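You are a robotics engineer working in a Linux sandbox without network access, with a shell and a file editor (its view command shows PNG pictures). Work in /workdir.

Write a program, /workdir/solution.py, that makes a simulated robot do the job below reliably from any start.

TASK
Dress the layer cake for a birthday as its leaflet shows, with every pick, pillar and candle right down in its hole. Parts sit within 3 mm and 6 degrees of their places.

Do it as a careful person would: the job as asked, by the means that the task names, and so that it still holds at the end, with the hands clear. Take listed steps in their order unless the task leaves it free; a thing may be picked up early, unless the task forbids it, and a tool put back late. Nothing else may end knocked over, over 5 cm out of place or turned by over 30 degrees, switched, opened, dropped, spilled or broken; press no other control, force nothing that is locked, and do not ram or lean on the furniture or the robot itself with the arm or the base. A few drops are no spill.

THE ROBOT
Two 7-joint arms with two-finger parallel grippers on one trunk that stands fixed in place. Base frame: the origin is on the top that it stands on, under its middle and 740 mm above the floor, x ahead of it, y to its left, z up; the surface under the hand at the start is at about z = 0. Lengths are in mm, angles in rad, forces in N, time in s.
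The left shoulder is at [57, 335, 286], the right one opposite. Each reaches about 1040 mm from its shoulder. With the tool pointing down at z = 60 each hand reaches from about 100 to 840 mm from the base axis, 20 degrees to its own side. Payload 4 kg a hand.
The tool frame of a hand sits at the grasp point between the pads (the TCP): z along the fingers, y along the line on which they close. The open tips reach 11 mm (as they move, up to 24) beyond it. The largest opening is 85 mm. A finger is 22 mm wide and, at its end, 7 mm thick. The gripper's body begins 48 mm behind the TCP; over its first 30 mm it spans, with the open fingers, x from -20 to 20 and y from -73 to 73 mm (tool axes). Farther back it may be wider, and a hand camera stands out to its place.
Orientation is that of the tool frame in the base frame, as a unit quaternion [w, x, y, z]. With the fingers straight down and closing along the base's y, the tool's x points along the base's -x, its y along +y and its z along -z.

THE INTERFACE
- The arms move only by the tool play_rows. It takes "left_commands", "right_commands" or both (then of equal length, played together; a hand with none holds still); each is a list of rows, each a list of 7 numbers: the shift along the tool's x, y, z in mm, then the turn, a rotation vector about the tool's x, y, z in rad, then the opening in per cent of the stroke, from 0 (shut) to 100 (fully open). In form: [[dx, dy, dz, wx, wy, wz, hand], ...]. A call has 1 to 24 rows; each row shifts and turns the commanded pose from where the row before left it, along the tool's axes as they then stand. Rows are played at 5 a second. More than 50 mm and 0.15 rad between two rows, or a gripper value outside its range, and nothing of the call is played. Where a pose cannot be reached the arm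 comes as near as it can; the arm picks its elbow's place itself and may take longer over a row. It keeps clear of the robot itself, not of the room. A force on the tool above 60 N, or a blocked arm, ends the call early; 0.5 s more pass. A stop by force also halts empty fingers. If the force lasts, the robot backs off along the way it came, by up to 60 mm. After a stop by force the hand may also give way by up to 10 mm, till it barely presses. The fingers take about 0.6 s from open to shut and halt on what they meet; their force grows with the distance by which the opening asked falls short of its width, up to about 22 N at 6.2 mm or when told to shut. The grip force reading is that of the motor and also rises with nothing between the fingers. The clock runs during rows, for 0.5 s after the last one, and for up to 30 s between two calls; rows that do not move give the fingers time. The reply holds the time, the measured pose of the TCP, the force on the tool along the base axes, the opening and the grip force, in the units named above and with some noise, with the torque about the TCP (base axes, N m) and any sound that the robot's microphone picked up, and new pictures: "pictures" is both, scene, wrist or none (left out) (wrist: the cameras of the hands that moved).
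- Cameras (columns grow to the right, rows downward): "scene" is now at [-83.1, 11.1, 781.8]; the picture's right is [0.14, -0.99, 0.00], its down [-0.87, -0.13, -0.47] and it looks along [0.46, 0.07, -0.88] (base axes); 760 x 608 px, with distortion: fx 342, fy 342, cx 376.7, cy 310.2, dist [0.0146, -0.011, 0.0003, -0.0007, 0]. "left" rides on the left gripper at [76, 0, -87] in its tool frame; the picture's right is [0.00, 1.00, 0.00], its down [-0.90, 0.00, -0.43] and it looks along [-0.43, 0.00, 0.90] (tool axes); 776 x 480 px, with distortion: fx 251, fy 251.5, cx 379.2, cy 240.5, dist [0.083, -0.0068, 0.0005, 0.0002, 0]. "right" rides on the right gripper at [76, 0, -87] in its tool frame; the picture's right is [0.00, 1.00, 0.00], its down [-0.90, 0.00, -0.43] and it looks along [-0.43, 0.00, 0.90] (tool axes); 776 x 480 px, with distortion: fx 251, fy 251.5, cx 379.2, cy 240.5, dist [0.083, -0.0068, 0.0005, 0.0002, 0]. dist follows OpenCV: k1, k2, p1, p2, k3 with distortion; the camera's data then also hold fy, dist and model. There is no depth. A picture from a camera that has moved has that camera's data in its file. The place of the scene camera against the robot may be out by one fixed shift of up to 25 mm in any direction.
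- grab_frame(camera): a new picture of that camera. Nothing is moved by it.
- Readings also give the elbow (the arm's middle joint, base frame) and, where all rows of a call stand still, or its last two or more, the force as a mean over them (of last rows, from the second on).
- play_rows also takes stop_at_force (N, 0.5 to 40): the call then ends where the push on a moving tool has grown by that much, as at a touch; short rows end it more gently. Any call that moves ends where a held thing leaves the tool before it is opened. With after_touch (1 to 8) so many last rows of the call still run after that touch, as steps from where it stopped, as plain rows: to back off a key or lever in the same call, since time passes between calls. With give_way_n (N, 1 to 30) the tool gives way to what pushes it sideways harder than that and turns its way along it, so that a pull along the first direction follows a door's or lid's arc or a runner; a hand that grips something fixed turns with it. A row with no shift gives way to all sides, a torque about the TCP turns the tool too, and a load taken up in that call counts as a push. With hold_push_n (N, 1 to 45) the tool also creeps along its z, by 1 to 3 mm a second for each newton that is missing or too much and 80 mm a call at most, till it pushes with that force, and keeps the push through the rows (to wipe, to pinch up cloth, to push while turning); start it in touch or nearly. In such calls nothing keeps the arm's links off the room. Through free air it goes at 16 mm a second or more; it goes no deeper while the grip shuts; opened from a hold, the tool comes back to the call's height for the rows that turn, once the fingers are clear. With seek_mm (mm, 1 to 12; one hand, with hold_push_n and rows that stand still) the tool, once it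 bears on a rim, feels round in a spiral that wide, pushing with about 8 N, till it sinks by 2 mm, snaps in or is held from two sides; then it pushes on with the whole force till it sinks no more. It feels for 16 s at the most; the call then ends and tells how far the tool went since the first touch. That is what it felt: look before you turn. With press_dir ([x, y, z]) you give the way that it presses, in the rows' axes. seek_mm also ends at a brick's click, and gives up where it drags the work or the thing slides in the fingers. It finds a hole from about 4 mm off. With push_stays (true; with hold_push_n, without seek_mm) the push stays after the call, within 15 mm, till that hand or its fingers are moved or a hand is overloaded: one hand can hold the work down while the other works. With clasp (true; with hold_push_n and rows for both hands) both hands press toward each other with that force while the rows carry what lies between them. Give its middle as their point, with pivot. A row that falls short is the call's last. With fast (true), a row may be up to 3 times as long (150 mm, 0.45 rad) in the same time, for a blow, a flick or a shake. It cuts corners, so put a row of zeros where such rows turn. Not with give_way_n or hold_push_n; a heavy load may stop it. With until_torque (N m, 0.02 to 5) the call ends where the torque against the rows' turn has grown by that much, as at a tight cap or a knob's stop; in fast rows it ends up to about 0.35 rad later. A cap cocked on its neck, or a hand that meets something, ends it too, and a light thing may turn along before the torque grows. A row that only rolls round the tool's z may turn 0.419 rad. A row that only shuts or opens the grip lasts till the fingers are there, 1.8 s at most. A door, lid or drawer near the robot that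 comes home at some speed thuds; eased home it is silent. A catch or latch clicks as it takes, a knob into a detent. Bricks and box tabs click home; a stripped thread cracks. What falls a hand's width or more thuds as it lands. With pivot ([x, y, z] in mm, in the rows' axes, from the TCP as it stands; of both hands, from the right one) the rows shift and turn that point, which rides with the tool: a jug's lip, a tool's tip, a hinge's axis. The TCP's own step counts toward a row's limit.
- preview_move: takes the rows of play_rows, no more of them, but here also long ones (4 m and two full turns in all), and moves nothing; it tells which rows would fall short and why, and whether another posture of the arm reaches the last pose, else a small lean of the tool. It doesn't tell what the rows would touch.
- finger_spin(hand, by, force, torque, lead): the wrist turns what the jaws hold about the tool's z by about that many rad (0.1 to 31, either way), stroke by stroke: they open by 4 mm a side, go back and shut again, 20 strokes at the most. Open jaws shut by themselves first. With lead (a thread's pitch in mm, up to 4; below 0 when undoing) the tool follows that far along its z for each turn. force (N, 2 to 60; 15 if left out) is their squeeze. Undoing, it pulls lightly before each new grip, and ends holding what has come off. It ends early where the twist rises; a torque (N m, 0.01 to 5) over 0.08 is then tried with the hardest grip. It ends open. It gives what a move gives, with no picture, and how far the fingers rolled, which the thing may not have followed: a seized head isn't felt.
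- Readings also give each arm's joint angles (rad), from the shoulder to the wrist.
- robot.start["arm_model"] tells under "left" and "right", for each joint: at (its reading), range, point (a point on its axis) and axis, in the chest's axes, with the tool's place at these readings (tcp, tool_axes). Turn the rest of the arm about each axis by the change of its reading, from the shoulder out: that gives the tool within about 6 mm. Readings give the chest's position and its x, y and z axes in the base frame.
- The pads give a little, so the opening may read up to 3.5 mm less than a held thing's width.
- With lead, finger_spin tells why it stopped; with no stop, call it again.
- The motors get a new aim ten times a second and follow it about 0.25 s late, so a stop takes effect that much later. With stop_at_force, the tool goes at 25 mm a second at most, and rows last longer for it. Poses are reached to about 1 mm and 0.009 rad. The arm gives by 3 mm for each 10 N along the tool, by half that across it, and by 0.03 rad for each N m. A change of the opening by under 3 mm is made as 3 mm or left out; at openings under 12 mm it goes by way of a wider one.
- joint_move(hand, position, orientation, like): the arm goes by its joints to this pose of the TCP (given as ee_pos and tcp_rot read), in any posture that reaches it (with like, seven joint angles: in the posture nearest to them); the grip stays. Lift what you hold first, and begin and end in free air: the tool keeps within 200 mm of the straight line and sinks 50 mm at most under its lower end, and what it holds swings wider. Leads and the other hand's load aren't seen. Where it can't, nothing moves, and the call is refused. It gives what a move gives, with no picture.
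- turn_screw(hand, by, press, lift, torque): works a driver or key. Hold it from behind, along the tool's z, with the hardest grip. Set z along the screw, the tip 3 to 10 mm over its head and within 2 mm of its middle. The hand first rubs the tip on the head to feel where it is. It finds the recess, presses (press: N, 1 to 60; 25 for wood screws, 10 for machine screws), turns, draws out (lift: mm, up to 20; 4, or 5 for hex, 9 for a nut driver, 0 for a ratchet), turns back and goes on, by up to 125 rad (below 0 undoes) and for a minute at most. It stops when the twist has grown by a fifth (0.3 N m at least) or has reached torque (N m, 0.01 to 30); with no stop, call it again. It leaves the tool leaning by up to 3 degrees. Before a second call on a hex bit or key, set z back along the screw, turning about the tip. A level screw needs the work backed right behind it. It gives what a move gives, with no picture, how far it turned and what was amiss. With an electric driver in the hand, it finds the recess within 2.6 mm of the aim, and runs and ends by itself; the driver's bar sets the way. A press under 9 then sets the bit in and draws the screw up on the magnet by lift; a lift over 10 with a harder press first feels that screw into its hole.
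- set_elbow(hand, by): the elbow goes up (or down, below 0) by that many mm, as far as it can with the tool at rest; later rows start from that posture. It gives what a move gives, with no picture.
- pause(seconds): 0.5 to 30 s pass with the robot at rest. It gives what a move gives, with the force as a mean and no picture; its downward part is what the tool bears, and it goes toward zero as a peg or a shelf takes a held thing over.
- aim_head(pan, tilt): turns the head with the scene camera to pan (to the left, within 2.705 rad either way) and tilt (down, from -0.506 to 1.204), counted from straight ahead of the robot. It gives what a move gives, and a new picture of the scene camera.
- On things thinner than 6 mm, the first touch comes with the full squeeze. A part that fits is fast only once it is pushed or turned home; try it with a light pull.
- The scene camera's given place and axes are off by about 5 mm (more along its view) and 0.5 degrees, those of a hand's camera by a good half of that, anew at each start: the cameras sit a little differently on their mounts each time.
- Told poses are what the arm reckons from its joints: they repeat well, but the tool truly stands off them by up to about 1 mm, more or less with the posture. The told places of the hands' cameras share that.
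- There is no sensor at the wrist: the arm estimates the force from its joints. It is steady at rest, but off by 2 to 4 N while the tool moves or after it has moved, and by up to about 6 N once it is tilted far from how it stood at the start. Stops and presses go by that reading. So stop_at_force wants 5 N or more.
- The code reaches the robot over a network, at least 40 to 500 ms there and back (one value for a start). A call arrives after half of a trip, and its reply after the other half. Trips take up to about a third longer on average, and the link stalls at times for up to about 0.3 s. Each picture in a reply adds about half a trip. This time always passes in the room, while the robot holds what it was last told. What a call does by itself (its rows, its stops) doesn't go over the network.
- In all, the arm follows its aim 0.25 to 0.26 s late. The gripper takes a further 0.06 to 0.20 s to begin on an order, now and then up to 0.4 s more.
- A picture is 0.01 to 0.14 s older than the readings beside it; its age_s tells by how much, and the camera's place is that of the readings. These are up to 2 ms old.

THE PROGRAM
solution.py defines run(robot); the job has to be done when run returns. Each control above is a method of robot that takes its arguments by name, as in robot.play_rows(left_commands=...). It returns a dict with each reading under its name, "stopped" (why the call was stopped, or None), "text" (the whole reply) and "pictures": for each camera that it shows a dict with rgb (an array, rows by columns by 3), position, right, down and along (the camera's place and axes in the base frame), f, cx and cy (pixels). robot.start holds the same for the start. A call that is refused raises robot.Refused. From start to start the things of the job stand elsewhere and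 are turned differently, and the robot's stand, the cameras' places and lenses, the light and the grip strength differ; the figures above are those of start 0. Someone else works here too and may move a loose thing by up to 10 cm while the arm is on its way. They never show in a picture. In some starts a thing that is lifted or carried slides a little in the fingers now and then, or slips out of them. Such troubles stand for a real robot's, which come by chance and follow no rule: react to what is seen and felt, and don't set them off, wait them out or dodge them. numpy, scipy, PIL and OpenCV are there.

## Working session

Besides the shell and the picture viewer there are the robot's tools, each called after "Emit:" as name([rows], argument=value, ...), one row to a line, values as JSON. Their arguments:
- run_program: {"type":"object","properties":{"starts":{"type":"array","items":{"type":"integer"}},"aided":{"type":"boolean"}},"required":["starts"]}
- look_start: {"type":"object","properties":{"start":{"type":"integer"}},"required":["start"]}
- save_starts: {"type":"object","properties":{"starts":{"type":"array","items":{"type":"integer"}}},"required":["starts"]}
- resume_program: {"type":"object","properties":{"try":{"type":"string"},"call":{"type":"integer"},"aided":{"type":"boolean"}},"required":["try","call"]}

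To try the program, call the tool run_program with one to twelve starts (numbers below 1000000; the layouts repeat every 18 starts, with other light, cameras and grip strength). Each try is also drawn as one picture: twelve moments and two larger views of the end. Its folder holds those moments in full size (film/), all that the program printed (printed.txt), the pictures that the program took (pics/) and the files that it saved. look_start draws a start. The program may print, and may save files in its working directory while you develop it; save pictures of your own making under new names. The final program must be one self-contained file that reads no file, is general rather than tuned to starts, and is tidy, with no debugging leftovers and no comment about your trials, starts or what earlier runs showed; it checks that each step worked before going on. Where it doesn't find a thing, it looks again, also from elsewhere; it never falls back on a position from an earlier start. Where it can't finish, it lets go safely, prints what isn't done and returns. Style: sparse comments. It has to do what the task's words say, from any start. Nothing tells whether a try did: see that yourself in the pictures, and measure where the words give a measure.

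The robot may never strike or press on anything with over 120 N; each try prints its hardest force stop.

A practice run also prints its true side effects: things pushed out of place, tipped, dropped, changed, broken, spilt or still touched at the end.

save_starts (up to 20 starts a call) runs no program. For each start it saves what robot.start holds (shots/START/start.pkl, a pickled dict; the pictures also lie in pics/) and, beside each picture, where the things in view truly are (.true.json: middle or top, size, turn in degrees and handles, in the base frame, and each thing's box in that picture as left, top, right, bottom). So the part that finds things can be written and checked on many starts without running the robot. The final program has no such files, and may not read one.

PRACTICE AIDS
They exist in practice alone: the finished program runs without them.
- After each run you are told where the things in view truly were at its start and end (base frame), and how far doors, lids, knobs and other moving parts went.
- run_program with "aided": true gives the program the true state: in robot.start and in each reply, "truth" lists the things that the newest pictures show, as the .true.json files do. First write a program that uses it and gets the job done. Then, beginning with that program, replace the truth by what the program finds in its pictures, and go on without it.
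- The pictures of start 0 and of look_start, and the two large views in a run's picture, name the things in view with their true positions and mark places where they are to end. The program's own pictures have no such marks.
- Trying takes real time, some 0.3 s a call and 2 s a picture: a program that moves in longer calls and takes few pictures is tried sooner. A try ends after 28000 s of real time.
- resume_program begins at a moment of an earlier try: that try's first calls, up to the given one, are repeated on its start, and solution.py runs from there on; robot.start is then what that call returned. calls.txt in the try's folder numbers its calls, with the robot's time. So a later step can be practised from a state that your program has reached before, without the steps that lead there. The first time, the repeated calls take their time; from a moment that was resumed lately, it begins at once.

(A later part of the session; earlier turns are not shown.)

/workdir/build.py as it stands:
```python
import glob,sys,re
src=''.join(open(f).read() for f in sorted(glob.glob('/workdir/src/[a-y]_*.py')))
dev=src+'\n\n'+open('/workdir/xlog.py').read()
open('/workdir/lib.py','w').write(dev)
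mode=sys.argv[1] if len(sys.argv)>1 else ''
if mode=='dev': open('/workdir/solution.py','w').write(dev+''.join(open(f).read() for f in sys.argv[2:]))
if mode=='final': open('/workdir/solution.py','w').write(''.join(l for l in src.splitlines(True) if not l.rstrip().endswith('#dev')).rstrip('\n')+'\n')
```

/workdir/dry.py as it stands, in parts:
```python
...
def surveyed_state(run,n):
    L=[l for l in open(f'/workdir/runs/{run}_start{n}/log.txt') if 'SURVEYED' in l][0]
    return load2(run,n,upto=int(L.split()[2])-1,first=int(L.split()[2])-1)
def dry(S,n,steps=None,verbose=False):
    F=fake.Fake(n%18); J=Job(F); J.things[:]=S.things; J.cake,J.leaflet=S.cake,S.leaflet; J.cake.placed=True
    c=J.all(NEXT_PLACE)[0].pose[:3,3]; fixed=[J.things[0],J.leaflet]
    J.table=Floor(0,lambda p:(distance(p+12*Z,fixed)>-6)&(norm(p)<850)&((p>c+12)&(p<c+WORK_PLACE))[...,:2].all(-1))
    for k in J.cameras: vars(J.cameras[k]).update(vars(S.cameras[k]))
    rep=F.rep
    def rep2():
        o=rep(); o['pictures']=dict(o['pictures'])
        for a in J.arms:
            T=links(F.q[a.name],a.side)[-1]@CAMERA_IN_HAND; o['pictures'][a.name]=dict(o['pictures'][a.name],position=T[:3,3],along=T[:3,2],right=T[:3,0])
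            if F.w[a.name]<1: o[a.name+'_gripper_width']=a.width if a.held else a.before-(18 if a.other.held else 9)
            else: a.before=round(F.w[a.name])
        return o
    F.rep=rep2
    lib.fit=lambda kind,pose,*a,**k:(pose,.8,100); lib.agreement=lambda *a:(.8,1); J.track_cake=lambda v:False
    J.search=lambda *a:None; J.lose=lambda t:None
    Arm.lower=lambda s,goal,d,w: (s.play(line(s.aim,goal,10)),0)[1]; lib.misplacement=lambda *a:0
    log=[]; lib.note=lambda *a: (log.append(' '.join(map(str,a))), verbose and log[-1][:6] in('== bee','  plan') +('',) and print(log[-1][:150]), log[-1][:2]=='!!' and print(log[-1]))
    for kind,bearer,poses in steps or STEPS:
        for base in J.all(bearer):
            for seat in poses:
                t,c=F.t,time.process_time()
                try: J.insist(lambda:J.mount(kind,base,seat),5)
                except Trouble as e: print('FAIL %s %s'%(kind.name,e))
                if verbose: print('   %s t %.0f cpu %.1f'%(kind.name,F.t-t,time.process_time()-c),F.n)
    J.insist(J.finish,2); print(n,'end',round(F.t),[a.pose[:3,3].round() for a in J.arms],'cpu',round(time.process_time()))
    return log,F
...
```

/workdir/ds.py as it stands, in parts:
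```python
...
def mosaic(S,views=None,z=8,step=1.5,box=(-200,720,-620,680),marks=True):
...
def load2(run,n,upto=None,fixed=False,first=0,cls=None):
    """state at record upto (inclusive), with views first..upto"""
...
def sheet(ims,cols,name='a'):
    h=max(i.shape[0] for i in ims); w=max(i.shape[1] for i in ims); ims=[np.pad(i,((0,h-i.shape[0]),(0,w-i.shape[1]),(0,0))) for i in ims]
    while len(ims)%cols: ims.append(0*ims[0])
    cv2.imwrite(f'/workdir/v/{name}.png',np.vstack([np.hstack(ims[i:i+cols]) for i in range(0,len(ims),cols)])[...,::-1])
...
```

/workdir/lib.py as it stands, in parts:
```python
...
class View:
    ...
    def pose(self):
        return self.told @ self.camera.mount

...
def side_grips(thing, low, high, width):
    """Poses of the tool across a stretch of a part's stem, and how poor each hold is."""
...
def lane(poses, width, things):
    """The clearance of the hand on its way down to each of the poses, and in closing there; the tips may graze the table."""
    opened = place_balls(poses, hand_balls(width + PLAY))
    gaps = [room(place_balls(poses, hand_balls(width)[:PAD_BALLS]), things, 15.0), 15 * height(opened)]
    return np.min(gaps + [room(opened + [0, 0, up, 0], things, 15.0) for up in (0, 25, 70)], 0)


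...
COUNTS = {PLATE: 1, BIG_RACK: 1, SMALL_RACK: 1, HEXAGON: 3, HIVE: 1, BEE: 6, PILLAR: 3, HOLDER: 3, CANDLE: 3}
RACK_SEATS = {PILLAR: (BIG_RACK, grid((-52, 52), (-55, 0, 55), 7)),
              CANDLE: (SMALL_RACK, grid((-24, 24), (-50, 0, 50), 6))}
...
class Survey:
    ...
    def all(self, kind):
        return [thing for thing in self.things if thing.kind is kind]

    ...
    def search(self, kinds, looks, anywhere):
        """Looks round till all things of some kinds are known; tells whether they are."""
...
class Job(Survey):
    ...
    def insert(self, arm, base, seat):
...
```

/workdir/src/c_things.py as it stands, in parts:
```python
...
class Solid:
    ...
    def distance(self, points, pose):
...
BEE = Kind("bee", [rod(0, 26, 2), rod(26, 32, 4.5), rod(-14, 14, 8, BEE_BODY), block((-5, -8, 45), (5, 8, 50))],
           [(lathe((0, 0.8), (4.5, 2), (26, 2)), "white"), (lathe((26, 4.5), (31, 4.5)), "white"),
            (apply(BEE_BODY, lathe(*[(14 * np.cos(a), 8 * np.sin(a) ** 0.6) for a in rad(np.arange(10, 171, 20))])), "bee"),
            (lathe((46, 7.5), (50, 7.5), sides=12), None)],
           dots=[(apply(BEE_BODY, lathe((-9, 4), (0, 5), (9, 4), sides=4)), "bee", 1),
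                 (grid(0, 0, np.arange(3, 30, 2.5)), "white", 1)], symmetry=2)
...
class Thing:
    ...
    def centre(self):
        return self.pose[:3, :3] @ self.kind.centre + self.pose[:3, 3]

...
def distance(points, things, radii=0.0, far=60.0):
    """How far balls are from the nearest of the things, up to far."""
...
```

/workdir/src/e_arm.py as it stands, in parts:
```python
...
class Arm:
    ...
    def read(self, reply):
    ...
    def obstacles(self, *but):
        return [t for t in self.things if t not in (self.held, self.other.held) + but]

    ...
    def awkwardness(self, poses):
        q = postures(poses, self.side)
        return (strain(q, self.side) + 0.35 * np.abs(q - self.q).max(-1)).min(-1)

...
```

```bash
cd /workdir && python - <<'E'
s=open('dry.py').read()
s=s.replace("    for k in J.cameras: vars","    for t in J.things:\n        if t.kind in COUNTS and not (t.kind in RACK_SEATS and t.pose[2,2]>0.9): t.level=0\n    for k in J.cameras: vars",1)
open('dry.py','w').write(s)
E
python build.py; (python dry.py 020 7 v > t/dry_7.txt 2>&1 &  python dry.py 020 11 v > t/dry_11.txt 2>&1; wait); cut -c1-170 t/dry_7.txt | head -50; cut -c1-170 t/dry_11.txt | head -50
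```

```text
== bee at [185.96 427.23   8.  ] yaw 41 tilt 90
  plan right hand over w 4 gap 6.5 [-0.08  0.28 -0.96] [-5.8  -0.   22.93] [ 0.97 -0.   -0.26]
   bee t 88 cpu 4.7 {'pic': 1, 'rows': 40, 'jm': 3}
== bee at [137.71 419.79  17.9 ] yaw -129 tilt 135
  plan right hand over w 4 gap 15.0 [-0.39  0.31 -0.87] [ 4.66 -0.    3.99] [-0.26  0.    0.97]
!!  the left arm finds no way
   bee t 84 cpu 4.0 {'pic': 3, 'rows': 78, 'jm': 5}
== bee at [163.77 151.7    7.32] yaw 154 tilt 82
  plan right hand over w 4 gap 10.0 [-0.  0. -1.] [-11.88   0.    21.57] [ 0.99  0.   -0.14]
   bee t 66 cpu 5.8 {'pic': 4, 'rows': 116, 'jm': 7}
== bee at [167.16 -16.21   8.  ] yaw -70 tilt 90
  plan left hand over w 4 gap 15.0 [-0.04  0.12 -0.99] [-10.     0.    19.38] [1. 0. 0.]
   bee t 63 cpu 2.9 {'pic': 5, 'rows': 154, 'jm': 7}
== bee at [218.55 120.2    5.83] yaw 102 tilt 79
!!  the bee can't be got at
== bee at [218.55 120.2    5.83] yaw 102 tilt 79
!!  the bee can't be got at
== bee at [218.55 120.2    5.83] yaw 102 tilt 79
!!  the bee can't be got at
== bee at [218.55 120.2    5.83] yaw 102 tilt 79
!!  the bee can't be got at
== bee at [218.55 120.2    5.83] yaw 102 tilt 79
!!  the bee can't be got at
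FAIL bee the bee can't be got at
   bee t 15 cpu 97.7 {'pic': 10, 'rows': 160, 'jm': 7}
== bee at [218.55 120.2    5.83] yaw 102 tilt 79
!!  the bee can't be got at
== bee at [218.55 120.2    5.83] yaw 102 tilt 79
!!  the bee can't be got at
== bee at [218.55 120.2    5.83] yaw 102 tilt 79
!!  the bee can't be got at
== bee at [218.55 120.2    5.83] yaw 102 tilt 79
!!  the bee can't be got at
== bee at [218.55 120.2    5.83] yaw 102 tilt 79
!!  the bee can't be got at
FAIL bee the bee can't be got at
   bee t 0 cpu 91.8 {'pic': 15, 'rows': 160, 'jm': 7}
  plan right place w 22 gap 15.0 [ 0.  0. -1.] [ 0.    0.   94.26] [-0. -0. -1.]
   pillar t 40 cpu 2.9 {'pic': 16, 'rows': 186, 'jm': 7}
  plan left place w 22 gap 15.0 [-0.  0. -1.] [ 0.    0.   94.26] [-0.  0. -1.]
   pillar t 36 cpu 3.5 {'pic': 17, 'rows': 213, 'jm': 7}
  plan left place w 22 gap 15.0 [ 0.  0. -1.] [ 0.    0.   94.26] [-0.  0. -1.]
   pillar t 33 cpu 1.1 {'pic': 18, 'rows': 236, 'jm': 7}
  plan left place w 12 gap 15.0 [-0.  0. -1.] [-0.   0.  64.5] [-0. -0. -1.]
   plate t 41 cpu 10.4 {'pic': 19, 'rows': 261, 'jm': 7}
  plan left place w 50 gap 12.8 [ 0.  0. -1.] [ 0.   -0.   35.16] [-0. -0. -1.]
   hexagon cake t 46 cpu 2.1 {'pic': 20, 'rows': 291, 'jm': 9}
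  plan left place w 50 gap 15.0 [-0. -0. -1.] [ 0.    0.   35.16] [-0. -0. -1.]
   hexagon cake t 41 cpu 2.0 {'pic': 21, 'rows': 320, 'jm': 9}
  plan left place w 50 gap 10.1 [ 0.17 -0.2  -0.97] [ 5.4   0.   35.24] [-0.26  0.   -0.97]
== bee at [187.33 359.86   8.  ] yaw -178 tilt 90
  plan right hand over w 4 gap 10.1 [-0.01  0.26 -0.97] [ 9.66 -0.   17.29] [-0.97 -0.    0.26]
!!  the bee can't be brought to its place
!!  the bee can't be brought to its place
!!  the bee can't be brought to its place
!!  the bee has to be gripped anew
== bee at [193.89 500.89   8.  ] yaw 48 tilt 90
!!  the bee can't be gripped where it is
FAIL bee the bee can't be gripped where it is
   bee t 99 cpu 3.3 {'pic': 5, 'rows': 48, 'jm': 3}
== bee at [168.16 519.41  14.  ] yaw 24 tilt 90
  plan left place w 16 gap 9.9 [-0.79 -0.35 -0.5 ] [21.29  0.   53.32] [-0.5   0.   -0.87]
!!  there is no place to look from
!!  there is no place to look from
!!  the bee has to be gripped anew
== bee at [344.04 533.65   8.  ] yaw -141 tilt 90
  plan left hand over w 4 gap 10.8 [-0.1  -0.08 -0.99] [-10.     0.    18.88] [1. 0. 0.]
   bee t 126 cpu 62.8 {'pic': 9, 'rows': 114, 'jm': 6}
== bee at [131.97 359.14   8.  ] yaw -94 tilt 90
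!!  the bee can't be gripped where it is
== bee at [520.7  275.61   8.  ] yaw -28 tilt 90
!!  the bee can't be gripped where it is
== bee at [566.89 342.24   5.83] yaw 149 tilt 79
!!  the bee can't be gripped where it is
!!  no bee is to be seen
!!  no bee is to be seen
FAIL bee no bee is to be seen
   bee t 88 cpu 10.5 {'pic': 14, 'rows': 150, 'jm': 8}
!!  no bee is to be seen
!!  no bee is to be seen
!!  no bee is to be seen
!!  no bee is to be seen
!!  no bee is to be seen
FAIL bee no bee is to be seen
   bee t 0 cpu 0.0 {'pic': 19, 'rows': 150, 'jm': 8}
!!  no bee is to be seen
!!  no bee is to be seen
!!  no bee is to be seen
!!  no bee is to be seen
!!  no bee is to be seen
FAIL bee no bee is to be seen
   bee t 0 cpu 0.0 {'pic': 24, 'rows': 150, 'jm': 8}
!!  no bee is to be seen
!!  no bee is to be seen
!!  no bee is to be seen
!!  no bee is to be seen
!!  no bee is to be seen
FAIL bee no bee is to be seen
   bee t 0 cpu 0.0 {'pic': 29, 'rows': 150, 'jm': 8}
  plan left place w 22 gap 15.0 [ 0.  0. -1.] [-0.   -0.   94.26] [-0. -0. -1.]
```

```bash
cd /workdir && cat ds.py fake.py | head -120; grep -n "==\|plan\|!!" runs/020_start11/log.txt | head -50 | cut -c1-170
```

```text
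from lib import *
import pickle,json
from geo import show
np.set_printoptions(precision=2,suppress=True,linewidth=200)
class Rb:
    def __init__(s,o): s.start=o
def start_views(n):
    o=pickle.load(open(f'/workdir/shots/{n}/start.pkl','rb')); arms=[Arm(Rb(o),k,[]) for k in('left','right')]
    return [View(Camera(k),o['pictures'][k],arms) for k in('scene','left','right')]
def truth(n): return json.load(open(f'/workdir/shots/{n}/pics/000_scene.true.json'))['things']
def overlay(v,kind,pose,things=(),k=3,half=None,img=None,label=''):
    c=apply(pose,kind.centre[None])[0]; u=v.project(c).round(); half=half or int(kind.radius*v.scale(c)*1.05+8)
    k=k if img is None else img/(2*half)
    im=cv2.resize(cv2.getRectSubPix(v.raw,(2*half,2*half),tuple(map(float,u-.5))),None,fx=k,fy=k,interpolation=cv2.INTER_CUBIC)
    p,n,col=outline(kind,pose,v,things)
    for a in (v.project(apply(pose,p))-u+half+.5)*k-.5: cv2.circle(im,tuple((a*16).round().astype(int).tolist()),10,(255,0,0),-1,cv2.LINE_AA,4)
    cv2.putText(im,label,(2,11),0,.4,(0,0,255),1); return im
import lib,fake
def load(run,n,name='views.pkl'):
    d=pickle.load(open(f'/workdir/runs/{run}_start{n}/{name}','rb')); S=Survey(fake.Fake(n%18))
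    for k,c in d['cams'].items(): vars(S.cameras[k]).update(c)
    S.views=[]
    for w in d['views']:
        v=View.__new__(View); vars(v).update(w); v.camera=S.cameras[w['camera']]; S.views.append(v)
    S.things[:]=[Thing(getattr(lib,k),p) for k,p in d['things']]; S.cake=S.all(CAKE)[0]; S.leaflet=S.all(LEAFLET)[0]
    return S
def report(S,n):
    out=[]
    for t in truth(n%18)[1:]:
        c=[x for x in S.things if x.kind.name.split()[-1]==t['name'].split()[-1] and x.kind is not CAKE]
        if not c: out.append(t['name']+' MISSING'); continue
        x=min(c,key=lambda x:norm(x.centre-t['centre'])); e=norm(x.centre-t['centre']); tl=np.degrees(np.arccos(x.pose[2,2].clip(-1,1)))
        if e>3.5 or abs(tl-t['tilt'])>8: out.append(f"{t['name']} {t['centre']} off {e:.0f} tilt {tl:.0f}/{t['tilt']}")
    return out
def mosaic(S,views=None,z=8,step=1.5,box=(-200,720,-620,680),marks=True):
    views=views or S.views
    xs=np.arange(box[1],box[0],-step); ys=np.arange(box[3],box[2],-step)
    P=stack(*np.meshgrid(xs,ys,indexing='ij'),z)
    E=Evidence(views,[t for t in S.things if t.kind in (TRUNK,CAKE,LEAFLET)]); best=np.zeros(P.shape[:2]); im=np.zeros(P.shape,np.uint8)
    for v,f in zip(views,E.free):
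        e=Evidence([],[]); e.views=[v]; e.free=[f]; s=e.sharpness(P)[0]; m=s>best; best[m]=s[m]; im[m]=(lookup(v.raw,v.project(P[m]))*v.camera.gain).clip(0,255)
    if marks:
        for t in S.things:
            if t.kind in COUNTS:
                px=lambda p:(int((box[3]-p[1])/step),int((box[1]-p[0])/step))
                cv2.circle(im,px(t.centre),int(t.kind.radius/step),(255,0,0),1); cv2.putText(im,t.kind.name[:3],px(t.centre+[0,-t.kind.radius,0]),0,.4,(0,0,255),1)
    return im
import glob
def stream(path):
    out=[]
    with open(path,'rb') as f:
        while True:
            try: out.append(pickle.load(f))
            except Exception: return out
def mkview(S,st):
    w=dict(st['view']); v=View.__new__(View); jpg=w.pop('jpg'); name=w.pop('camera'); vars(v).update(w); v.camera=S.cameras[name]; v.raw=cv2.imdecode(jpg,1)[...,::-1].copy(); return v
def load2(run,n,upto=None,fixed=False,first=0,cls=None):
    """state at record upto (inclusive), with views first..upto"""
    D=stream(f'/workdir/runs/{run}_start{n}/views.pkl'); D=D[:None if upto is None else upto+1]; st=D[-1]
    S=(cls or Survey)(fake.Fake(n%18))
    for k,c in st['cams'].items(): vars(S.cameras[k]).update(c)
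    S.views=[mkview(S,d) for d in D[first:]]
    S.things[:]=[]
    for k,p,pl in st['things']:
        if not fixed or k in('TRUNK','HEAD','CAKE','LEAFLET'): S.things.append(Thing(getattr(lib,k),p)); S.things[-1].placed=pl
    if S.all(CAKE): S.cake=S.all(CAKE)[0]; S.leaflet=S.all(LEAFLET)[0]
    for a,d in zip(S.arms,st['arms']):
        a.pose,a.q,a.width,a.grip=d['pose'],d['q'],d['width'],d['grip']; a.held=S.things[d['held']] if d['held'] is not None and not fixed else None
    S.D=D
    return S
def sheet(ims,cols,name='a'):
    h=max(i.shape[0] for i in ims); w=max(i.shape[1] for i in ims); ims=[np.pad(i,((0,h-i.shape[0]),(0,w-i.shape[1]),(0,0))) for i in ims]
    while len(ims)%cols: ims.append(0*ims[0])
    cv2.imwrite(f'/workdir/v/{name}.png',np.vstack([np.hstack(ims[i:i+cols]) for i in range(0,len(ims),cols)])[...,::-1])
def at(S,p,k=3,half=45,size=230):
    out=[]; p=np.array(p,float); th=min(S.things[4:],key=lambda t:norm(t.centre-p))
    sh=[v.shows(p+ring(0,6,6),[t for t in S.around() if t.kind not in STEMS]).mean()*v.scale(p) for v in S.views]
    for i in np.argsort(sh)[::-1][:k]:
        v=S.views[i]; out.append(overlay(v,th.kind,th.pose,S.around(th),half=int(half*v.scale(p)),img=size,label='%d %.2f %s'%(i,v.scale(p),th.kind.name))[:size,:size])
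    return out
import numpy as np,pickle
from scipy.spatial.transform import Rotation
import lib
class Fake:
    class Refused(Exception): pass
    def __init__(s,start=0):
        s.start=pickle.load(open(f'/workdir/shots/{start}/start.pkl','rb')); s.t=0; s.n={}
        s.q={k:np.array(s.start[k+'_joint angles']) for k in('left','right')}; s.w={'left':85,'right':85}
    def rep(s):
        o=dict(stopped=None,time=s.t,text='',pictures=s.start['pictures'])
        for k,sd in(('left',1),('right',-1)):
            T=lib.links(s.q[k],sd)[-1]; o[k+'_ee_pos']=T[:3,3]; o[k+'_tcp_rot']=np.roll(Rotation.from_matrix(T[:3,:3]).as_quat(),1); o[k+'_joint angles']=s.q[k]; o[k+'_gripper_width']=s.w[k]; o[k+'_ft_force']=[0,0,0]
        return o
    def play_rows(s,left_commands=None,right_commands=None,**kw):
        for k,sd,rows in(('left',1,left_commands),('right',-1,right_commands)):
            if rows:
                T=lib.links(s.q[k],sd)[-1]
                for r in rows:
                    assert np.linalg.norm(r[:3])<=50 and np.linalg.norm(r[3:6])<=.15,r
                    T=T@lib.twist(np.array(r[:6])); s.q[k]=lib.pull(s.q[k],sd,T); s.w[k]=r[6]*.85
                s.t+=.5+.2*len(rows)
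        s.n['rows']=s.n.get('rows',0)+1
        return s.rep()
    def joint_move(s,hand,position,orientation,like): s.t+=1+2.9*np.abs(s.q[hand]-like).max(); s.q[hand]=np.array(like); s.n['jm']=s.n.get('jm',0)+1; return s.rep()
    def pause(s,seconds): s.t+=seconds; return s.rep()
    def grab_frame(s,camera): s.n['pic']=s.n.get('pic',0)+1; return s.rep()
48: 125  54  30 == bee at [187.3 359.9   8. ] yaw -178 tilt 90 TRUE [-0.3 -0.9 -0. ] yaw 2.0 tilt 90
52: 140  59  31   plan right hand over w 4 gap 4.7 [-0.1 -0.  -1. ] [-6.   0.  21.9] [1. 0. 0.]
60: 159  71  33 !!  the right arm did not get there: None
61: 163  75  33 !!  the right arm did not get there: None
62: 167  79  33 !!  the right arm did not get there: None
63: 170  83  33 !!  the right arm did not get there: None
65: 181  91  34 !!  the right arm did not get there: None
72: 213 106  39 !!  the bee can't be brought to its place
74: 217 108  40 !!  the bee can't be brought to its place
76: 217 109  41 !!  the bee can't be brought to its place
78: 238 117  42 !!  the bee has to be gripped anew
83: 246 122  45 == bee at [250.7 -23.9   5.8] yaw -121 tilt 79 TRUE [ 1.3 -0.1  0.2] yaw -121.0 tilt 79
88: 279 134  47 !!  the bee can't be gripped where it is
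93: 290 140  50 == bee at [233.6  -5.6   8. ] yaw -128 tilt 90
95: 300 143  51   plan left hand over w 4 gap 5.2 [-0. -0. -1.] [-8.   0.  20.9] [ 1. -0.  0.]
116: 398 209  63 == bee at [382.7 559.2   9.5] yaw 73 tilt 70
120: 411 213  64   plan left hand over w 4 gap 2.5 [ 0.   0.1 -1. ] [-11.6  -0.   25. ] [ 1.   0.  -0.3]
145: 509 276  76 == bee at [298.4 532.2   8. ] yaw -34 tilt 90 TRUE [0.6 0.8 0. ] yaw -34.0 tilt 90
146: 518 278  76   plan left hand over w 4 gap 4.0 [-0.  0. -1.] [-12.    0.   20.9] [ 1. -0.  0.]
175: 618 341  90 == bee at [336.1 538.5   9.5] yaw 81 tilt 70
178: 631 345  91   plan left hand over w 4 gap 2.5 [ 0.   0.1 -1. ] [-11.6  -0.   25. ] [ 1.  -0.  -0.3]
201: 730 409 103 == bee at [209.3 479.3   8. ] yaw 150 tilt 90
209: 764 421 105 !!  the bee can't be gripped where it is
214: 770 426 108 == bee at [218.9 550.7   8. ] yaw 94 tilt 90 TRUE [-0.9 -0.7  0. ] yaw -86.0 tilt 90
216: 777 429 109   plan left hand over w 4 gap 3.8 [-0.3 -0.  -1. ] [-7.7  0.  24. ] [ 1.  -0.  -0.3]
237: 862 487 121 == bee at [520.7 275.6   8. ] yaw -28 tilt 90
242: 900 500 123 !!  the bee can't be gripped where it is
248: 907 505 126 == bee at [514.1 324.5   5.8] yaw -46 tilt 79
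255: 933 516 128 !!  the bee can't be gripped where it is
261: 939 521 131 == bee at [493.5 299.7   8. ] yaw -56 tilt 90
264: 953 525 132   plan left hand over w 4 gap 6.2 [-0.  0. -1.] [-8.   0.  21.9] [ 1. -0.  0.]
270: 968 535 134 !!  the fingers missed the bee
272: 974 538 135 == bee at [493.7 300.5   8. ] yaw -54 tilt 90
273: 978 539 135   plan left hand over w 4 gap 5.2 [-0.  0. -1.] [-10.    0.   20.9] [1. 0. 0.]
278: 994 550 137 !!  the fingers missed the bee
280:1000 553 138 == bee at [493.6 301.1   8. ] yaw -54 tilt 90
282:1009 556 139   plan left hand over w 4 gap 5.2 [-0.  0. -1.] [-8.  -0.  20.9] [1. 0. 0.]
287:1029 571 141 !!  the fingers missed the bee
289:1034 574 142 == bee at [493.6 300.9   8. ] yaw -54 tilt 90
290:1038 575 142   plan left hand over w 4 gap 5.1 [-0.  0. -1.] [-8.   0.  20.9] [1. 0. 0.]
295:1053 585 144 !!  the fingers missed the bee
297:1059 588 145 == bee at [492.1 300.6   8. ] yaw -53 tilt 90
299:1068 591 146   plan left hand over w 4 gap 6.1 [-0.  0. -1.] [-10.    0.   21.9] [1. 0. 0.]
304:1082 599 148 !!  the fingers missed the bee
306:1087 602 149 == bee at [490.8 300.8   7.9] yaw -54 tilt 90
307:1091 603 149   plan left hand over w 4 gap 6.1 [-0.  0. -1.] [-8.  -0.  21.9] [1. 0. 0.]
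312:1106 613 151 !!  the fingers missed the bee
314:1111 616 152 == bee at [490.3 301.3   7.9] yaw -53 tilt 90
316:1119 619 153   plan left hand over w 4 gap 5.1 [-0.  0. -1.] [-8.  -0.  20.9] [1. 0. 0.]
321:1134 629 155 !!  the fingers missed the bee
```

```bash
cd /workdir && cat > t/q1.py <<'E'
import sys; sys.path.insert(0,'/workdir')
from dry import *
ims=[]
for n in (7,11):
    S=surveyed_state('020',n)
    S2=load2('020',n,upto=len(S.D)-1,first=3)
    ims.append(mosaic(S2,step=1.3,box=(0,720,-250,680)))
    for b in S.all(BEE):
        P,c=side_grips(b,4,26,4)
        th=S.arms[0].obstacles(b)
        g=lane(P,4,th) if len(P) else np.zeros(0)
        aw=np.array([a.awkwardness(P) for a in S.arms]).min(0) if len(P) else g
        near=sorted([(round(float(distance(b.centre,[t],far=200.))),t.kind.name) for t in th])[:2]
        print(n,b.centre.round(),'tilt',np.degrees(np.arccos(b.pose[2,2])).round(),len(P),'lane ok',(g>1).sum(),'& reach',((g>1)&(aw<25)).sum(),near)
sheet(ims,2)
E
python t/q1.py
```

```text
7 [240. 186.   6.] tilt 79.0 2 lane ok 0 & reach 0 [(33, 'cake'), (51, 'rack')]
7 [289. 483.   8.] tilt 90.0 512 lane ok 512 & reach 148 [(30, 'bee'), (96, 'rack')]
7 [186. 427.   8.] tilt 90.0 552 lane ok 440 & reach 60 [(61, 'rack'), (92, 'bee')]
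7 [328. 443.   8.] tilt 90.0 552 lane ok 506 & reach 246 [(43, 'bee'), (55, 'rack')]
7 [164. 152.   7.] tilt 82.0 54 lane ok 54 & reach 54 [(58, 'bee'), (69, 'cake')]
11 [187. 360.   8.] tilt 90.0 512 lane ok 348 & reach 214 [(47, 'rack'), (77, 'trunk')]
11 [298. 531.   8.] tilt 90.0 552 lane ok 296 & reach 190 [(34, 'bee'), (43, 'rack')]
11 [209. 480.   6.] tilt 79.0 2 lane ok 2 & reach 0 [(25, 'rack'), (77, 'bee')]
11 [336. 538.  10.] tilt 70.0 22 lane ok 22 & reach 22 [(26, 'bee'), (49, 'rack')]
11 [521. 276.   8.] tilt 90.0 552 lane ok 0 & reach 0 [(15, 'leaflet'), (94, 'cake')]
```

View /workdir/v/a.png

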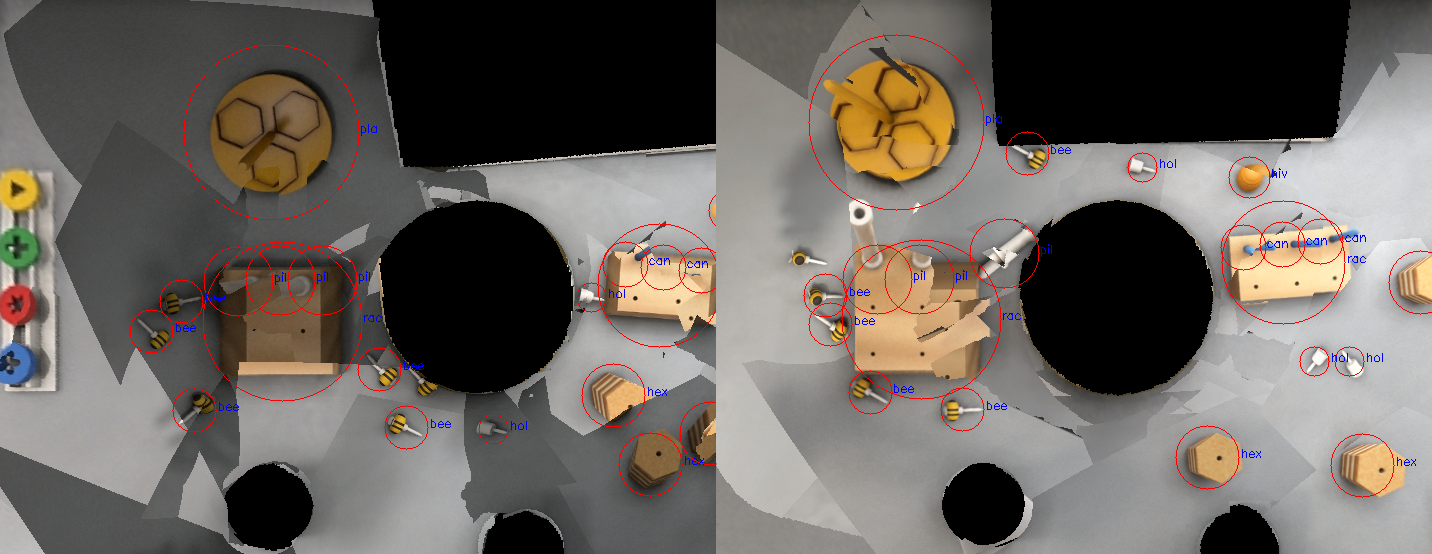

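```bash
cd /workdir && python - <<'E'
import glob,re
for f in sorted(glob.glob('runs/0[12][09]_start*/log.txt')):
    L=open(f).read().splitlines(); cur=None
    for i,l in enumerate(L):
        if '== bee' in l: cur=re.search(r'tilt (\d+)',l).group(1); plan=None
        elif '==' in l: cur=None
        if cur and 'plan' in l and ' w 4 ' in l: plan=l[l.index('gap'):]
        if cur and 'closed' in l and plan and cur not in('90',):
            print(f[5:16],cur,plan,'|',l[l.index('closed'):][:150]); plan=None
E
```

```text
019_start0/ 89 gap 4.8 [ 0. -0. -1.] [-10.   -0.   21.9] [1. 0. 0.] | closed 3.8 [0.1 0.3 0. ] [ 0.3  1.1 -0.6] at [ 57.6 133.4   3.6] yaw -170 tilt 92
019_start0/ 69 gap 2.1 [ 0.1  0.  -1. ] [-11.6   0.   25. ] [ 1.   0.  -0.3] | closed 3.8 [-0.4 -0.2  0.3] [-0.2  0.9  0.6] at [169.   21.2   9.4] yaw 11 tilt 71
019_start0/ 92 gap 5.7 [-0.  0. -1.] [-8.   0.  21.9] [ 1. -0.  0.] | closed 3.8 [ 0.5 -0.3  0.4] [-2.2  0.7  0.8] at [175.7 101.5   4. ] yaw 58 tilt 91 TRUE [-0.7 -0.5  4. ] yaw -123.0 tilt 90
019_start0/ 93 gap 1.7 [-0.7  0.1 -0.7] [ 2.8  0.  24.7] [-0.7 -0.  -0.7] | closed 3.8 [ 0.1  0.2 -0.3] [-1.9 -1.   0.5] at [134.3 481.5   7.9] yaw -95 tilt 90 TRUE [-1.3  0.5  0.1] yaw -95.0 tilt 90
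019_start0/ 92 gap 3.1 [ 0.1 -0.1 -1. ] [-10.    0.   21.9] [1. 0. 0.] | closed 3.8 [-0.2 -0.3  0.9] [ 0.  -0.1 -0.8] at [ 337.1 -356.4    4.7] yaw 136 tilt 91
019_start0/ 94 gap 2.8 [-0.1  0.  -1. ] [-8.   0.  21.9] [ 1. -0.  0.] | closed 3.5 [-0.5 -0.1 -0.1] [-1.2 -0.7  0.8] at [ 333.5 -365.     3.9] yaw 159 tilt 93
019_start0/ 86 gap 2.8 [ 0.1 -0.2 -1. ] [-4.   0.  21.9] [1. 0. 0.] | closed 3.8 [-0.2 -0.1 -0.4] [-0.2 -1.7  0.8] at [246.8 523.6   4.5] yaw 112 tilt 92 TRUE [1.2 0.4 3.5] yaw -68.0 tilt 90
019_start0/ 92 gap 5.0 [-0. -0. -1.] [-10.    0.   21.9] [1. 0. 0.] | closed 3.8 [-0.5 -0.1 -0.3] [-0.9 -2.4  0.2] at [ 286.9 -256.9    4.8] yaw 116 tilt 91 TRUE [ 1.1 -0.1  3.2] yaw -64.0 tilt 90
019_start0/ 92 gap 4.4 [-0. -0. -1.] [-6.   0.  21.9] [ 1. -0.  0.] | closed 3.8 [-0.1 -0.2  1. ] [-1.9  0.9  0.7] at [ 425.1 -353.3    4.6] yaw 116 tilt 93 TRUE [-0.1  0.3  3.4] yaw 115.0 tilt 90
019_start1/ 89 gap 3.6 [-0.1 -0.  -1. ] [-6.   0.  21.9] [1. 0. 0.] | closed 0.0 [-0.6  0.1 -0.9] [ 0.2 -2.3  0.5] at [238.6 566.9   3.7] yaw 26 tilt 93 TRUE [0.4 0.1 2.3] yaw -148.0 tilt 82
019_start1/ 82 gap 3.2 [-0.   0.1 -1. ] [-10.    0.   21.9] [ 1. -0.  0.] | closed 4.0 [-0.3  0.   0.6] [1.  0.3 1.7] at [165.8 179.9   3.4] yaw 8 tilt 93
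019_start1/ 129 gap 14.9 [ 0.1  0.5 -0.9] [-7.7  0.  12.3] [1.  0.  0.3] | closed 3.6 [0.2 0.1 0.5] [0.2 0.4 0.7] at [147.3 248.8  16.3] yaw 42 tilt 130 TRUE [-0.3  0.2  2.7] yaw 33.0 tilt 133
019_start1/ 96 gap 4.3 [ 0.  0. -1.] [-10.   -0.   21.9] [ 1. -0.  0.] | closed 4.0 [0.4 0.5 0.2] [0.  0.6 0.7] at [240.7 203.3   3.7] yaw 165 tilt 94
019_start1/ 95 gap 3.3 [ 0.   0.1 -1. ] [-10.    0.   21.9] [1. 0. 0.] | closed 4.0 [ 0.  -0.1  1. ] [ 0.5  0.9 -0.5] at [458.7 199.3   3.8] yaw 167 tilt 90
019_start1/ 88 gap 6.4 [-0.1 -0.1 -1. ] [-8.   0.  19.9] [ 1. -0.  0.] | closed 3.6 [-0.5  0.2 -0.3] [-0.3 -0.9 -0.1] at [240.1 525.3   9.1] yaw -158 tilt 100
019_start1/ 177 gap 15.0 [-0. -0. -1.] [ 0.  -0.   3.4] [-0. -0.  1.] | closed 4.0 [ 0.3  0.4 -0.3] [ 1.   0.6 -0.3] at [ 494.3 -316.3   18.7] yaw 175 tilt 179
019_start2/ 79 gap 6.0 [-0.   0.1 -1. ] [-10.    0.   20.9] [ 1. -0.  0.] | closed 0.0 [ 0.4  0.1 -0.4] [0.9 2.1 1. ] at [449.8 428.5   8.8] yaw -160 tilt 90
019_start2/ 92 gap 2.9 [-0.2 -0.1 -1. ] [-9.7  0.  19.3] [ 1.  -0.   0.3] | closed 3.9 [ 0.3  0.  -0.3] [-0.5 -1.1  1. ] at [305.5 413.3   5.3] yaw -54 tilt 92 TRUE [ 0.5 -0.3  2.7] yaw 127.0 tilt 88
019_start2/ 89 gap 4.9 [-0.  0. -1.] [-10.    0.   21.9] [ 1. -0.  0.] | closed 0.0 [-0.   0.7 -0.9] [-1.5  0.7 -0.6] at [258.2 144.6   3.4] yaw 20 tilt 93
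019_start2/ 89 gap 4.9 [ 0. -0. -1.] [-10.   -0.   21.9] [ 1. -0.  0.] | closed 3.9 [-0.7  0.3  0. ] [-1.  -0.3 -0.3] at [186.3  12.9   3. ] yaw -155 tilt 93 TRUE [0.7 2.1 5. ] yaw -156.0 tilt 90
019_start2/ 88 gap 5.4 [ 0. -0. -1.] [-10.   -0.   21.9] [ 1. -0.  0.] | closed 3.9 [ 0.4 -0.1 -0.4] [-0.3 -1.   0.9] at [196.4 -40.4   5.2] yaw -110 tilt 92 TRUE [-0.4  0.4  2.8] yaw 70.0 tilt 90
019_start2/ 89 gap 4.5 [ 0.1 -0.1 -1. ] [10.   0.  21.9] [-1. -0.  0.] | closed 0.0 [-0.2 -0.6 -1.4] [0.7 0.6 1.2] at [192.7 237.8   5.4] yaw -123 tilt 93
019_start2/ 93 gap 3.8 [ 0. -0. -1.] [12.   0.  21.9] [-1. -0.  0.] | closed 0.0 [ 0.1 -1.6 -1.3] [-0.6  0.2  0.9] at [190.9 239.8   4.3] yaw -122 tilt 86
019_start3/ 91 gap 2.4 [ 0. -0. -1.] [-10.   -0.   21.9] [ 1. -0.  0.] | closed 3.9 [ 0.1 -0.1  0.5] [1.2 0.7 0.2] at [140.9  77.7   3.9] yaw 54 tilt 92 TRUE [ 0.1 -0.7  4.1] yaw -126.0 tilt 90
019_start3/ 91 gap 1.6 [ 0.1  0.1 -1. ] [-4.   0.  21.9] [1. 0. 0.] | closed 3.9 [-0.1  0.3  0.3] [-0.3  1.4  0.9] at [252.3 400.8   3. ] yaw -113 tilt 92 TRUE [-1.3  0.2  5. ] yaw -113.0 tilt 90
019_start3/ 92 gap 4.4 [ 0.1  0.  -1. ] [-12.   -0.   20.9] [ 1. -0.  0.] | closed 3.9 [-0.2  0.2  0. ] [ 1.   1.3 -0.3] at [275.5 341.5   5.6] yaw -76 tilt 91
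019_start3/ 93 gap 3.4 [ 0.2  0.1 -1. ] [-11.6   0.   18.8] [ 1.  -0.   0.3] | closed 3.9 [-0.2 -0.3  0. ] [ 0.  -0.3  0.4] at [323.3 370.2   4.6] yaw 122 tilt 92 TRUE [-0.3 -0.2  3.4] yaw 122.0 tilt 88
019_start3/ 92 gap 3.4 [ 0. -0. -1.] [-1.9 -0.  19.4] [ 1.  -0.   0.3] | closed 3.9 [ 0.4 -0.1 -0.4] [2.1 0.7 0.3] at [339.8 325.    2.1] yaw 89 tilt 96
019_start3/ 96 gap 3.1 [ 0.  0. -1.] [-10.    0.   21.9] [1. 0. 0.] | closed 3.9 [ 0.3 -0.5 -0.2] [0.8 0.4 1.4] at [140.5 115.6   2.8] yaw 169 tilt 92
019_start4/ 91 gap 3.8 [-0.1 -0.2 -1. ] [-9.7  0.  19.3] [1.  0.  0.3] | closed 4.0 [-0.1 -0.   0.1] [ 1.4 -0.2 -0.3] at [234.6 537.    5.2] yaw -20 tilt 97 TRUE [0.4 0.  4.8] yaw -19.0 tilt 91
019_start4/ 88 gap 3.0 [-0.1  0.1 -1. ] [-8.  -0.  21.9] [1. 0. 0.] | closed 4.0 [-1.3 -0.1 -0.2] [-0.1  0.1  2.7] at [197.4 349.6   2.8] yaw 78 tilt 93
019_start4/ 88 gap 4.4 [ 0.  0. -1.] [-10.    0.   21.9] [ 1. -0.  0.] | closed 4.0 [ 0.7  0.2 -0.4] [-0.2  0.3  1.3] at [512.9  78.2   4.4] yaw 114 tilt 94
019_start4/ 94 gap 2.0 [ 0.1  0.1 -1. ] [-2.   0.  21.9] [1. 0. 0.] | closed 4.0 [ 0.2 -0.   0.8] [-0.6 -0.2  3.3] at [ 73.8 210.1   2.7] yaw -96 tilt 93 TRUE [-0.8 -0.1  5.3] yaw -96.0 tilt 90
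019_start4/ 87 gap 6.8 [-0. -0. -1.] [-10.    0.   20.9] [1. 0. 0.] | closed 0.0 [-0.7  1.1  0.1] [-0.6 -0.5 -0.6] at [387.3 484.3   8.6] yaw -41 tilt 102
019_start4/ 102 gap 7.8 [-0. -0. -1.] [-9.7  0.  17.3] [ 1.  -0.   0.3] | closed 0.0 [ 0.3 -0.1  0.2] [ 0.2 -1.6  0.6] at [386.5 484.8   8.1] yaw -42 tilt 95
019_start4/ 95 gap 5.0 [-0.1 -0.1 -1. ] [-9.7 -0.  18.3] [ 1.  -0.   0.3] | closed 0.0 [ 0.3  0.6 -0.1] [-0.3 -0.4  0.3] at [386.9 484.7   5.7] yaw -46 tilt 90
019_start4/ 89 gap 6.0 [-0.  -0.1 -1. ] [-10.    0.   18.9] [ 1. -0.  0.] | closed 3.6 [0.1 0.2 0.3] [0.4 0.  0.1] at [357.  478.1   9.9] yaw -31 tilt 92
019_start4/ 89 gap 8.3 [-0. -0. -1.] [-10.    0.   20.9] [1. 0. 0.] | closed 0.0 [ 0.4 -0.  -0.5] [-0.1 -0.8 -1.1] at [435.5  62.3  88. ] yaw -46 tilt 110
019_start5/ 71 gap 2.5 [-0.1 -0.  -1. ] [-11.6   0.   25. ] [ 1.  -0.  -0.3] | closed 3.9 [-0.5  0.1  0.5] [ 1.  -0.8  1. ] at [438.7 112.1   9. ] yaw -150 tilt 71
019_start5/ 88 gap 4.6 [-0. -0. -1.] [-8.   0.  21.9] [1. 0. 0.] | closed 3.6 [-0.3 -0.1  0.2] [ 0.5  1.9 -0.1] at [424.3 223.3   3.4] yaw -163 tilt 94
019_start5/ 94 gap 3.5 [ 0.  0. -1.] [-10.    0.   21.9] [ 1. -0.  0.] | closed 3.9 [-1.1 -0.1  0.3] [0.5 0.1 0.7] at [403.2 155.2   4. ] yaw 96 tilt 93
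019_start5/ 93 gap 1.9 [-0.  0. -1.] [-2.   0.  21.9] [ 1. -0.  0.] | closed 3.9 [-0.6  0.3 -0.4] [-2.6  0.4  0.1] at [104.9 143.9   2.6] yaw 85 tilt 92
019_start5/ 92 gap 2.1 [-0.1  0.1 -1. ] [ 0.   0.  21.9] [1. 0. 0.] | closed 3.6 [ 0.3  0.1 -0.4] [0.1 0.  1.8] at [120.6 -65.7   3.1] yaw 128 tilt 92
019_start5/ 89 gap 2.7 [-0.2  0.1 -1. ] [-7.7  0.  24. ] [ 1.   0.  -0.3] | closed 3.9 [-0.1 -0.1 -0.3] [ 1.2 -0.5  0.9] at [124.8 -36.3   5. ] yaw 50 tilt 92 TRUE [ 1.2 -0.7  3. ] yaw 50.0 tilt 90
020_start11 70 gap 2.5 [ 0.   0.1 -1. ] [-11.6  -0.   25. ] [ 1.   0.  -0.3] | closed 4.0 [ 0.3 -0.   0.2] [-0.5 -1.2  0. ] at [382.5 559.    9.5] yaw 74 tilt 70
020_start11 70 gap 2.5 [ 0.   0.1 -1. ] [-11.6  -0.   25. ] [ 1.  -0.  -0.3] | closed 4.0 [ 0.4 -0.2  0.2] [-1.2 -1.8  0.1] at [335.7 537.8   9.5] yaw 81 tilt 70
020_start7/ 82 gap 2.4 [-0.1 -0.1 -1. ] [-9.7  0.  24.5] [ 1.   0.  -0.3] | closed 4.0 [-0.4 -0.2 -0.5] [-0.4 -1.2  3.5] at [163.9 152.    7.3] yaw 154 tilt 82
020_start8/ 141 gap 11.3 [ 0.1 -0.  -1. ] [-7.1 -0.   9.3] [0.7 0.  0.7] | closed 4.1 [-0.2  0.5  0.3] [ 2.1 -2.2  1.9] at [521.1 123.   19.1] yaw -93 tilt 141
```

```bash
cd /workdir && grep -c level dry.py; ls -la t/dry_7.txt t/dry_11.txt; (python dry.py 020 7 v > t/dry_7.txt 2>&1 &  python dry.py 020 11 v > t/dry_11.txt 2>&1; wait); grep -v "^  plan.* w \(22\|50\|8\|32\|12\) \|pillar t\|cake t\|candle t" t/dry_7.txt | cut -c1-130 | uniq | head -40; echo; grep -v "^  plan.* w \(22\|50\|8\|32\|12\) \|pillar t\|cake t\|candle t" t/dry_11.txt | cut -c1-130 | uniq | head -50
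```

```text
1
-rw-r--r-- 1 agent agent 4263 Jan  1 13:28 t/dry_11.txt
-rw-r--r-- 1 agent agent 3789 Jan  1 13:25 t/dry_7.txt
== bee at [185.96 427.23   8.  ] yaw 41 tilt 90
  plan right hand over w 4 gap 6.5 [-0.08  0.28 -0.96] [-5.8  -0.   22.93] [ 0.97 -0.   -0.26]
   bee t 88 cpu 4.2 {'pic': 1, 'rows': 40, 'jm': 3}
== bee at [137.71 419.79  17.9 ] yaw -129 tilt 135
  plan right hand over w 4 gap 15.0 [-0.39  0.31 -0.87] [ 4.66 -0.    3.99] [-0.26  0.    0.97]
!!  the left arm finds no way
   bee t 84 cpu 3.3 {'pic': 3, 'rows': 78, 'jm': 5}
== bee at [163.77 151.7    7.32] yaw 154 tilt 82
  plan right hand over w 4 gap 10.0 [-0.  0. -1.] [-11.88   0.    21.57] [ 0.99  0.   -0.14]
   bee t 66 cpu 4.6 {'pic': 4, 'rows': 116, 'jm': 7}
== bee at [167.16 -16.21   8.  ] yaw -70 tilt 90
  plan left hand over w 4 gap 15.0 [-0.04  0.12 -0.99] [-10.     0.    19.38] [1. 0. 0.]
   bee t 63 cpu 2.4 {'pic': 5, 'rows': 154, 'jm': 7}
== bee at [218.55 120.2    5.83] yaw 102 tilt 79
!!  the bee can't be got at
== bee at [218.55 120.2    5.83] yaw 102 tilt 79
!!  the bee can't be got at
== bee at [218.55 120.2    5.83] yaw 102 tilt 79
!!  the bee can't be got at
== bee at [218.55 120.2    5.83] yaw 102 tilt 79
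!!  the bee can't be got at
== bee at [218.55 120.2    5.83] yaw 102 tilt 79
!!  the bee can't be got at
FAIL bee the bee can't be got at
   bee t 15 cpu 91.5 {'pic': 10, 'rows': 160, 'jm': 7}
== bee at [218.55 120.2    5.83] yaw 102 tilt 79
!!  the bee can't be got at
== bee at [218.55 120.2    5.83] yaw 102 tilt 79
!!  the bee can't be got at
== bee at [218.55 120.2    5.83] yaw 102 tilt 79
!!  the bee can't be got at
== bee at [218.55 120.2    5.83] yaw 102 tilt 79
!!  the bee can't be got at
== bee at [218.55 120.2    5.83] yaw 102 tilt 79
!!  the bee can't be got at
FAIL bee the bee can't be got at
   bee t 0 cpu 93.6 {'pic': 15, 'rows': 160, 'jm': 7}
   plate t 41 cpu 10.6 {'pic': 19, 'rows': 261, 'jm': 7}
   hive t 40 cpu 2.4 {'pic': 23, 'rows': 379, 'jm': 9}
  plan left hand over w 4 gap 15.0 [ 0.22 -0.13 -0.97] [ 2.21  0.   20.97] [-0.97 -0.   -0.26]

== bee at [187.33 359.86   8.  ] yaw -178 tilt 90
  plan right hand over w 4 gap 10.1 [-0.01  0.26 -0.97] [ 9.66 -0.   17.29] [-0.97 -0.    0.26]
!!  the bee can't be brought to its place
!!  the bee has to be gripped anew
== bee at [193.89 500.89   8.  ] yaw 48 tilt 90
!!  the bee can't be gripped where it is
FAIL bee the bee can't be gripped where it is
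   bee t 99 cpu 3.0 {'pic': 5, 'rows': 48, 'jm': 3}
== bee at [168.16 519.41  14.  ] yaw 24 tilt 90
  plan left place w 16 gap 9.9 [-0.79 -0.35 -0.5 ] [21.29  0.   53.32] [-0.5   0.   -0.87]
!!  there is no place to look from
!!  the bee has to be gripped anew
== bee at [344.04 533.65   8.  ] yaw -141 tilt 90
  plan left hand over w 4 gap 10.8 [-0.1  -0.08 -0.99] [-10.     0.    18.88] [1. 0. 0.]
   bee t 126 cpu 53.0 {'pic': 9, 'rows': 114, 'jm': 6}
== bee at [131.97 359.14   8.  ] yaw -94 tilt 90
!!  the bee can't be gripped where it is
== bee at [520.7  275.61   8.  ] yaw -28 tilt 90
!!  the bee can't be gripped where it is
== bee at [566.89 342.24   5.83] yaw 149 tilt 79
!!  the bee can't be gripped where it is
!!  no bee is to be seen
FAIL bee no bee is to be seen
   bee t 88 cpu 10.3 {'pic': 14, 'rows': 150, 'jm': 8}
!!  no bee is to be seen
FAIL bee no bee is to be seen
   bee t 0 cpu 0.0 {'pic': 19, 'rows': 150, 'jm': 8}
!!  no bee is to be seen
FAIL bee no bee is to be seen
   bee t 0 cpu 0.0 {'pic': 24, 'rows': 150, 'jm': 8}
!!  no bee is to be seen
FAIL bee no bee is to be seen
   bee t 0 cpu 0.0 {'pic': 29, 'rows': 150, 'jm': 8}
   plate t 34 cpu 2.1 {'pic': 33, 'rows': 246, 'jm': 8}
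!!  the hive has to be gripped anew
!!  no hive is to be seen
FAIL hive no hive is to be seen
   hive t 42 cpu 3.2 {'pic': 41, 'rows': 354, 'jm': 10}
  plan left move w 15 gap 7.5 [-0.  0. -1.] [30.    0.   17.47] [-1. -0.  0.]
!!  the holder has to be gripped anew
  plan left hand over w 4 gap 15.0 [-0.  0. -1.] [-3.71  0.   18.38] [ 1. -0.  0.]
   holder t 91 cpu 22.0 {'pic': 43, 'rows': 406, 'jm': 10}
  plan left hand over w 4 gap 8.1 [-0.  0. -1.] [-3.71  0.   17.88] [1. 0. 0.]
   holder t 61 cpu 11.6 {'pic': 44, 'rows': 441, 'jm': 10}
!!  no holder is to be seen
FAIL holder no holder is to be seen
   holder t 7 cpu 0.2 {'pic': 49, 'rows': 443, 'jm': 10}
11 end 861 [array([473., 480., 230.]), array([ 473., -180.,  230.])] cpu 396
```

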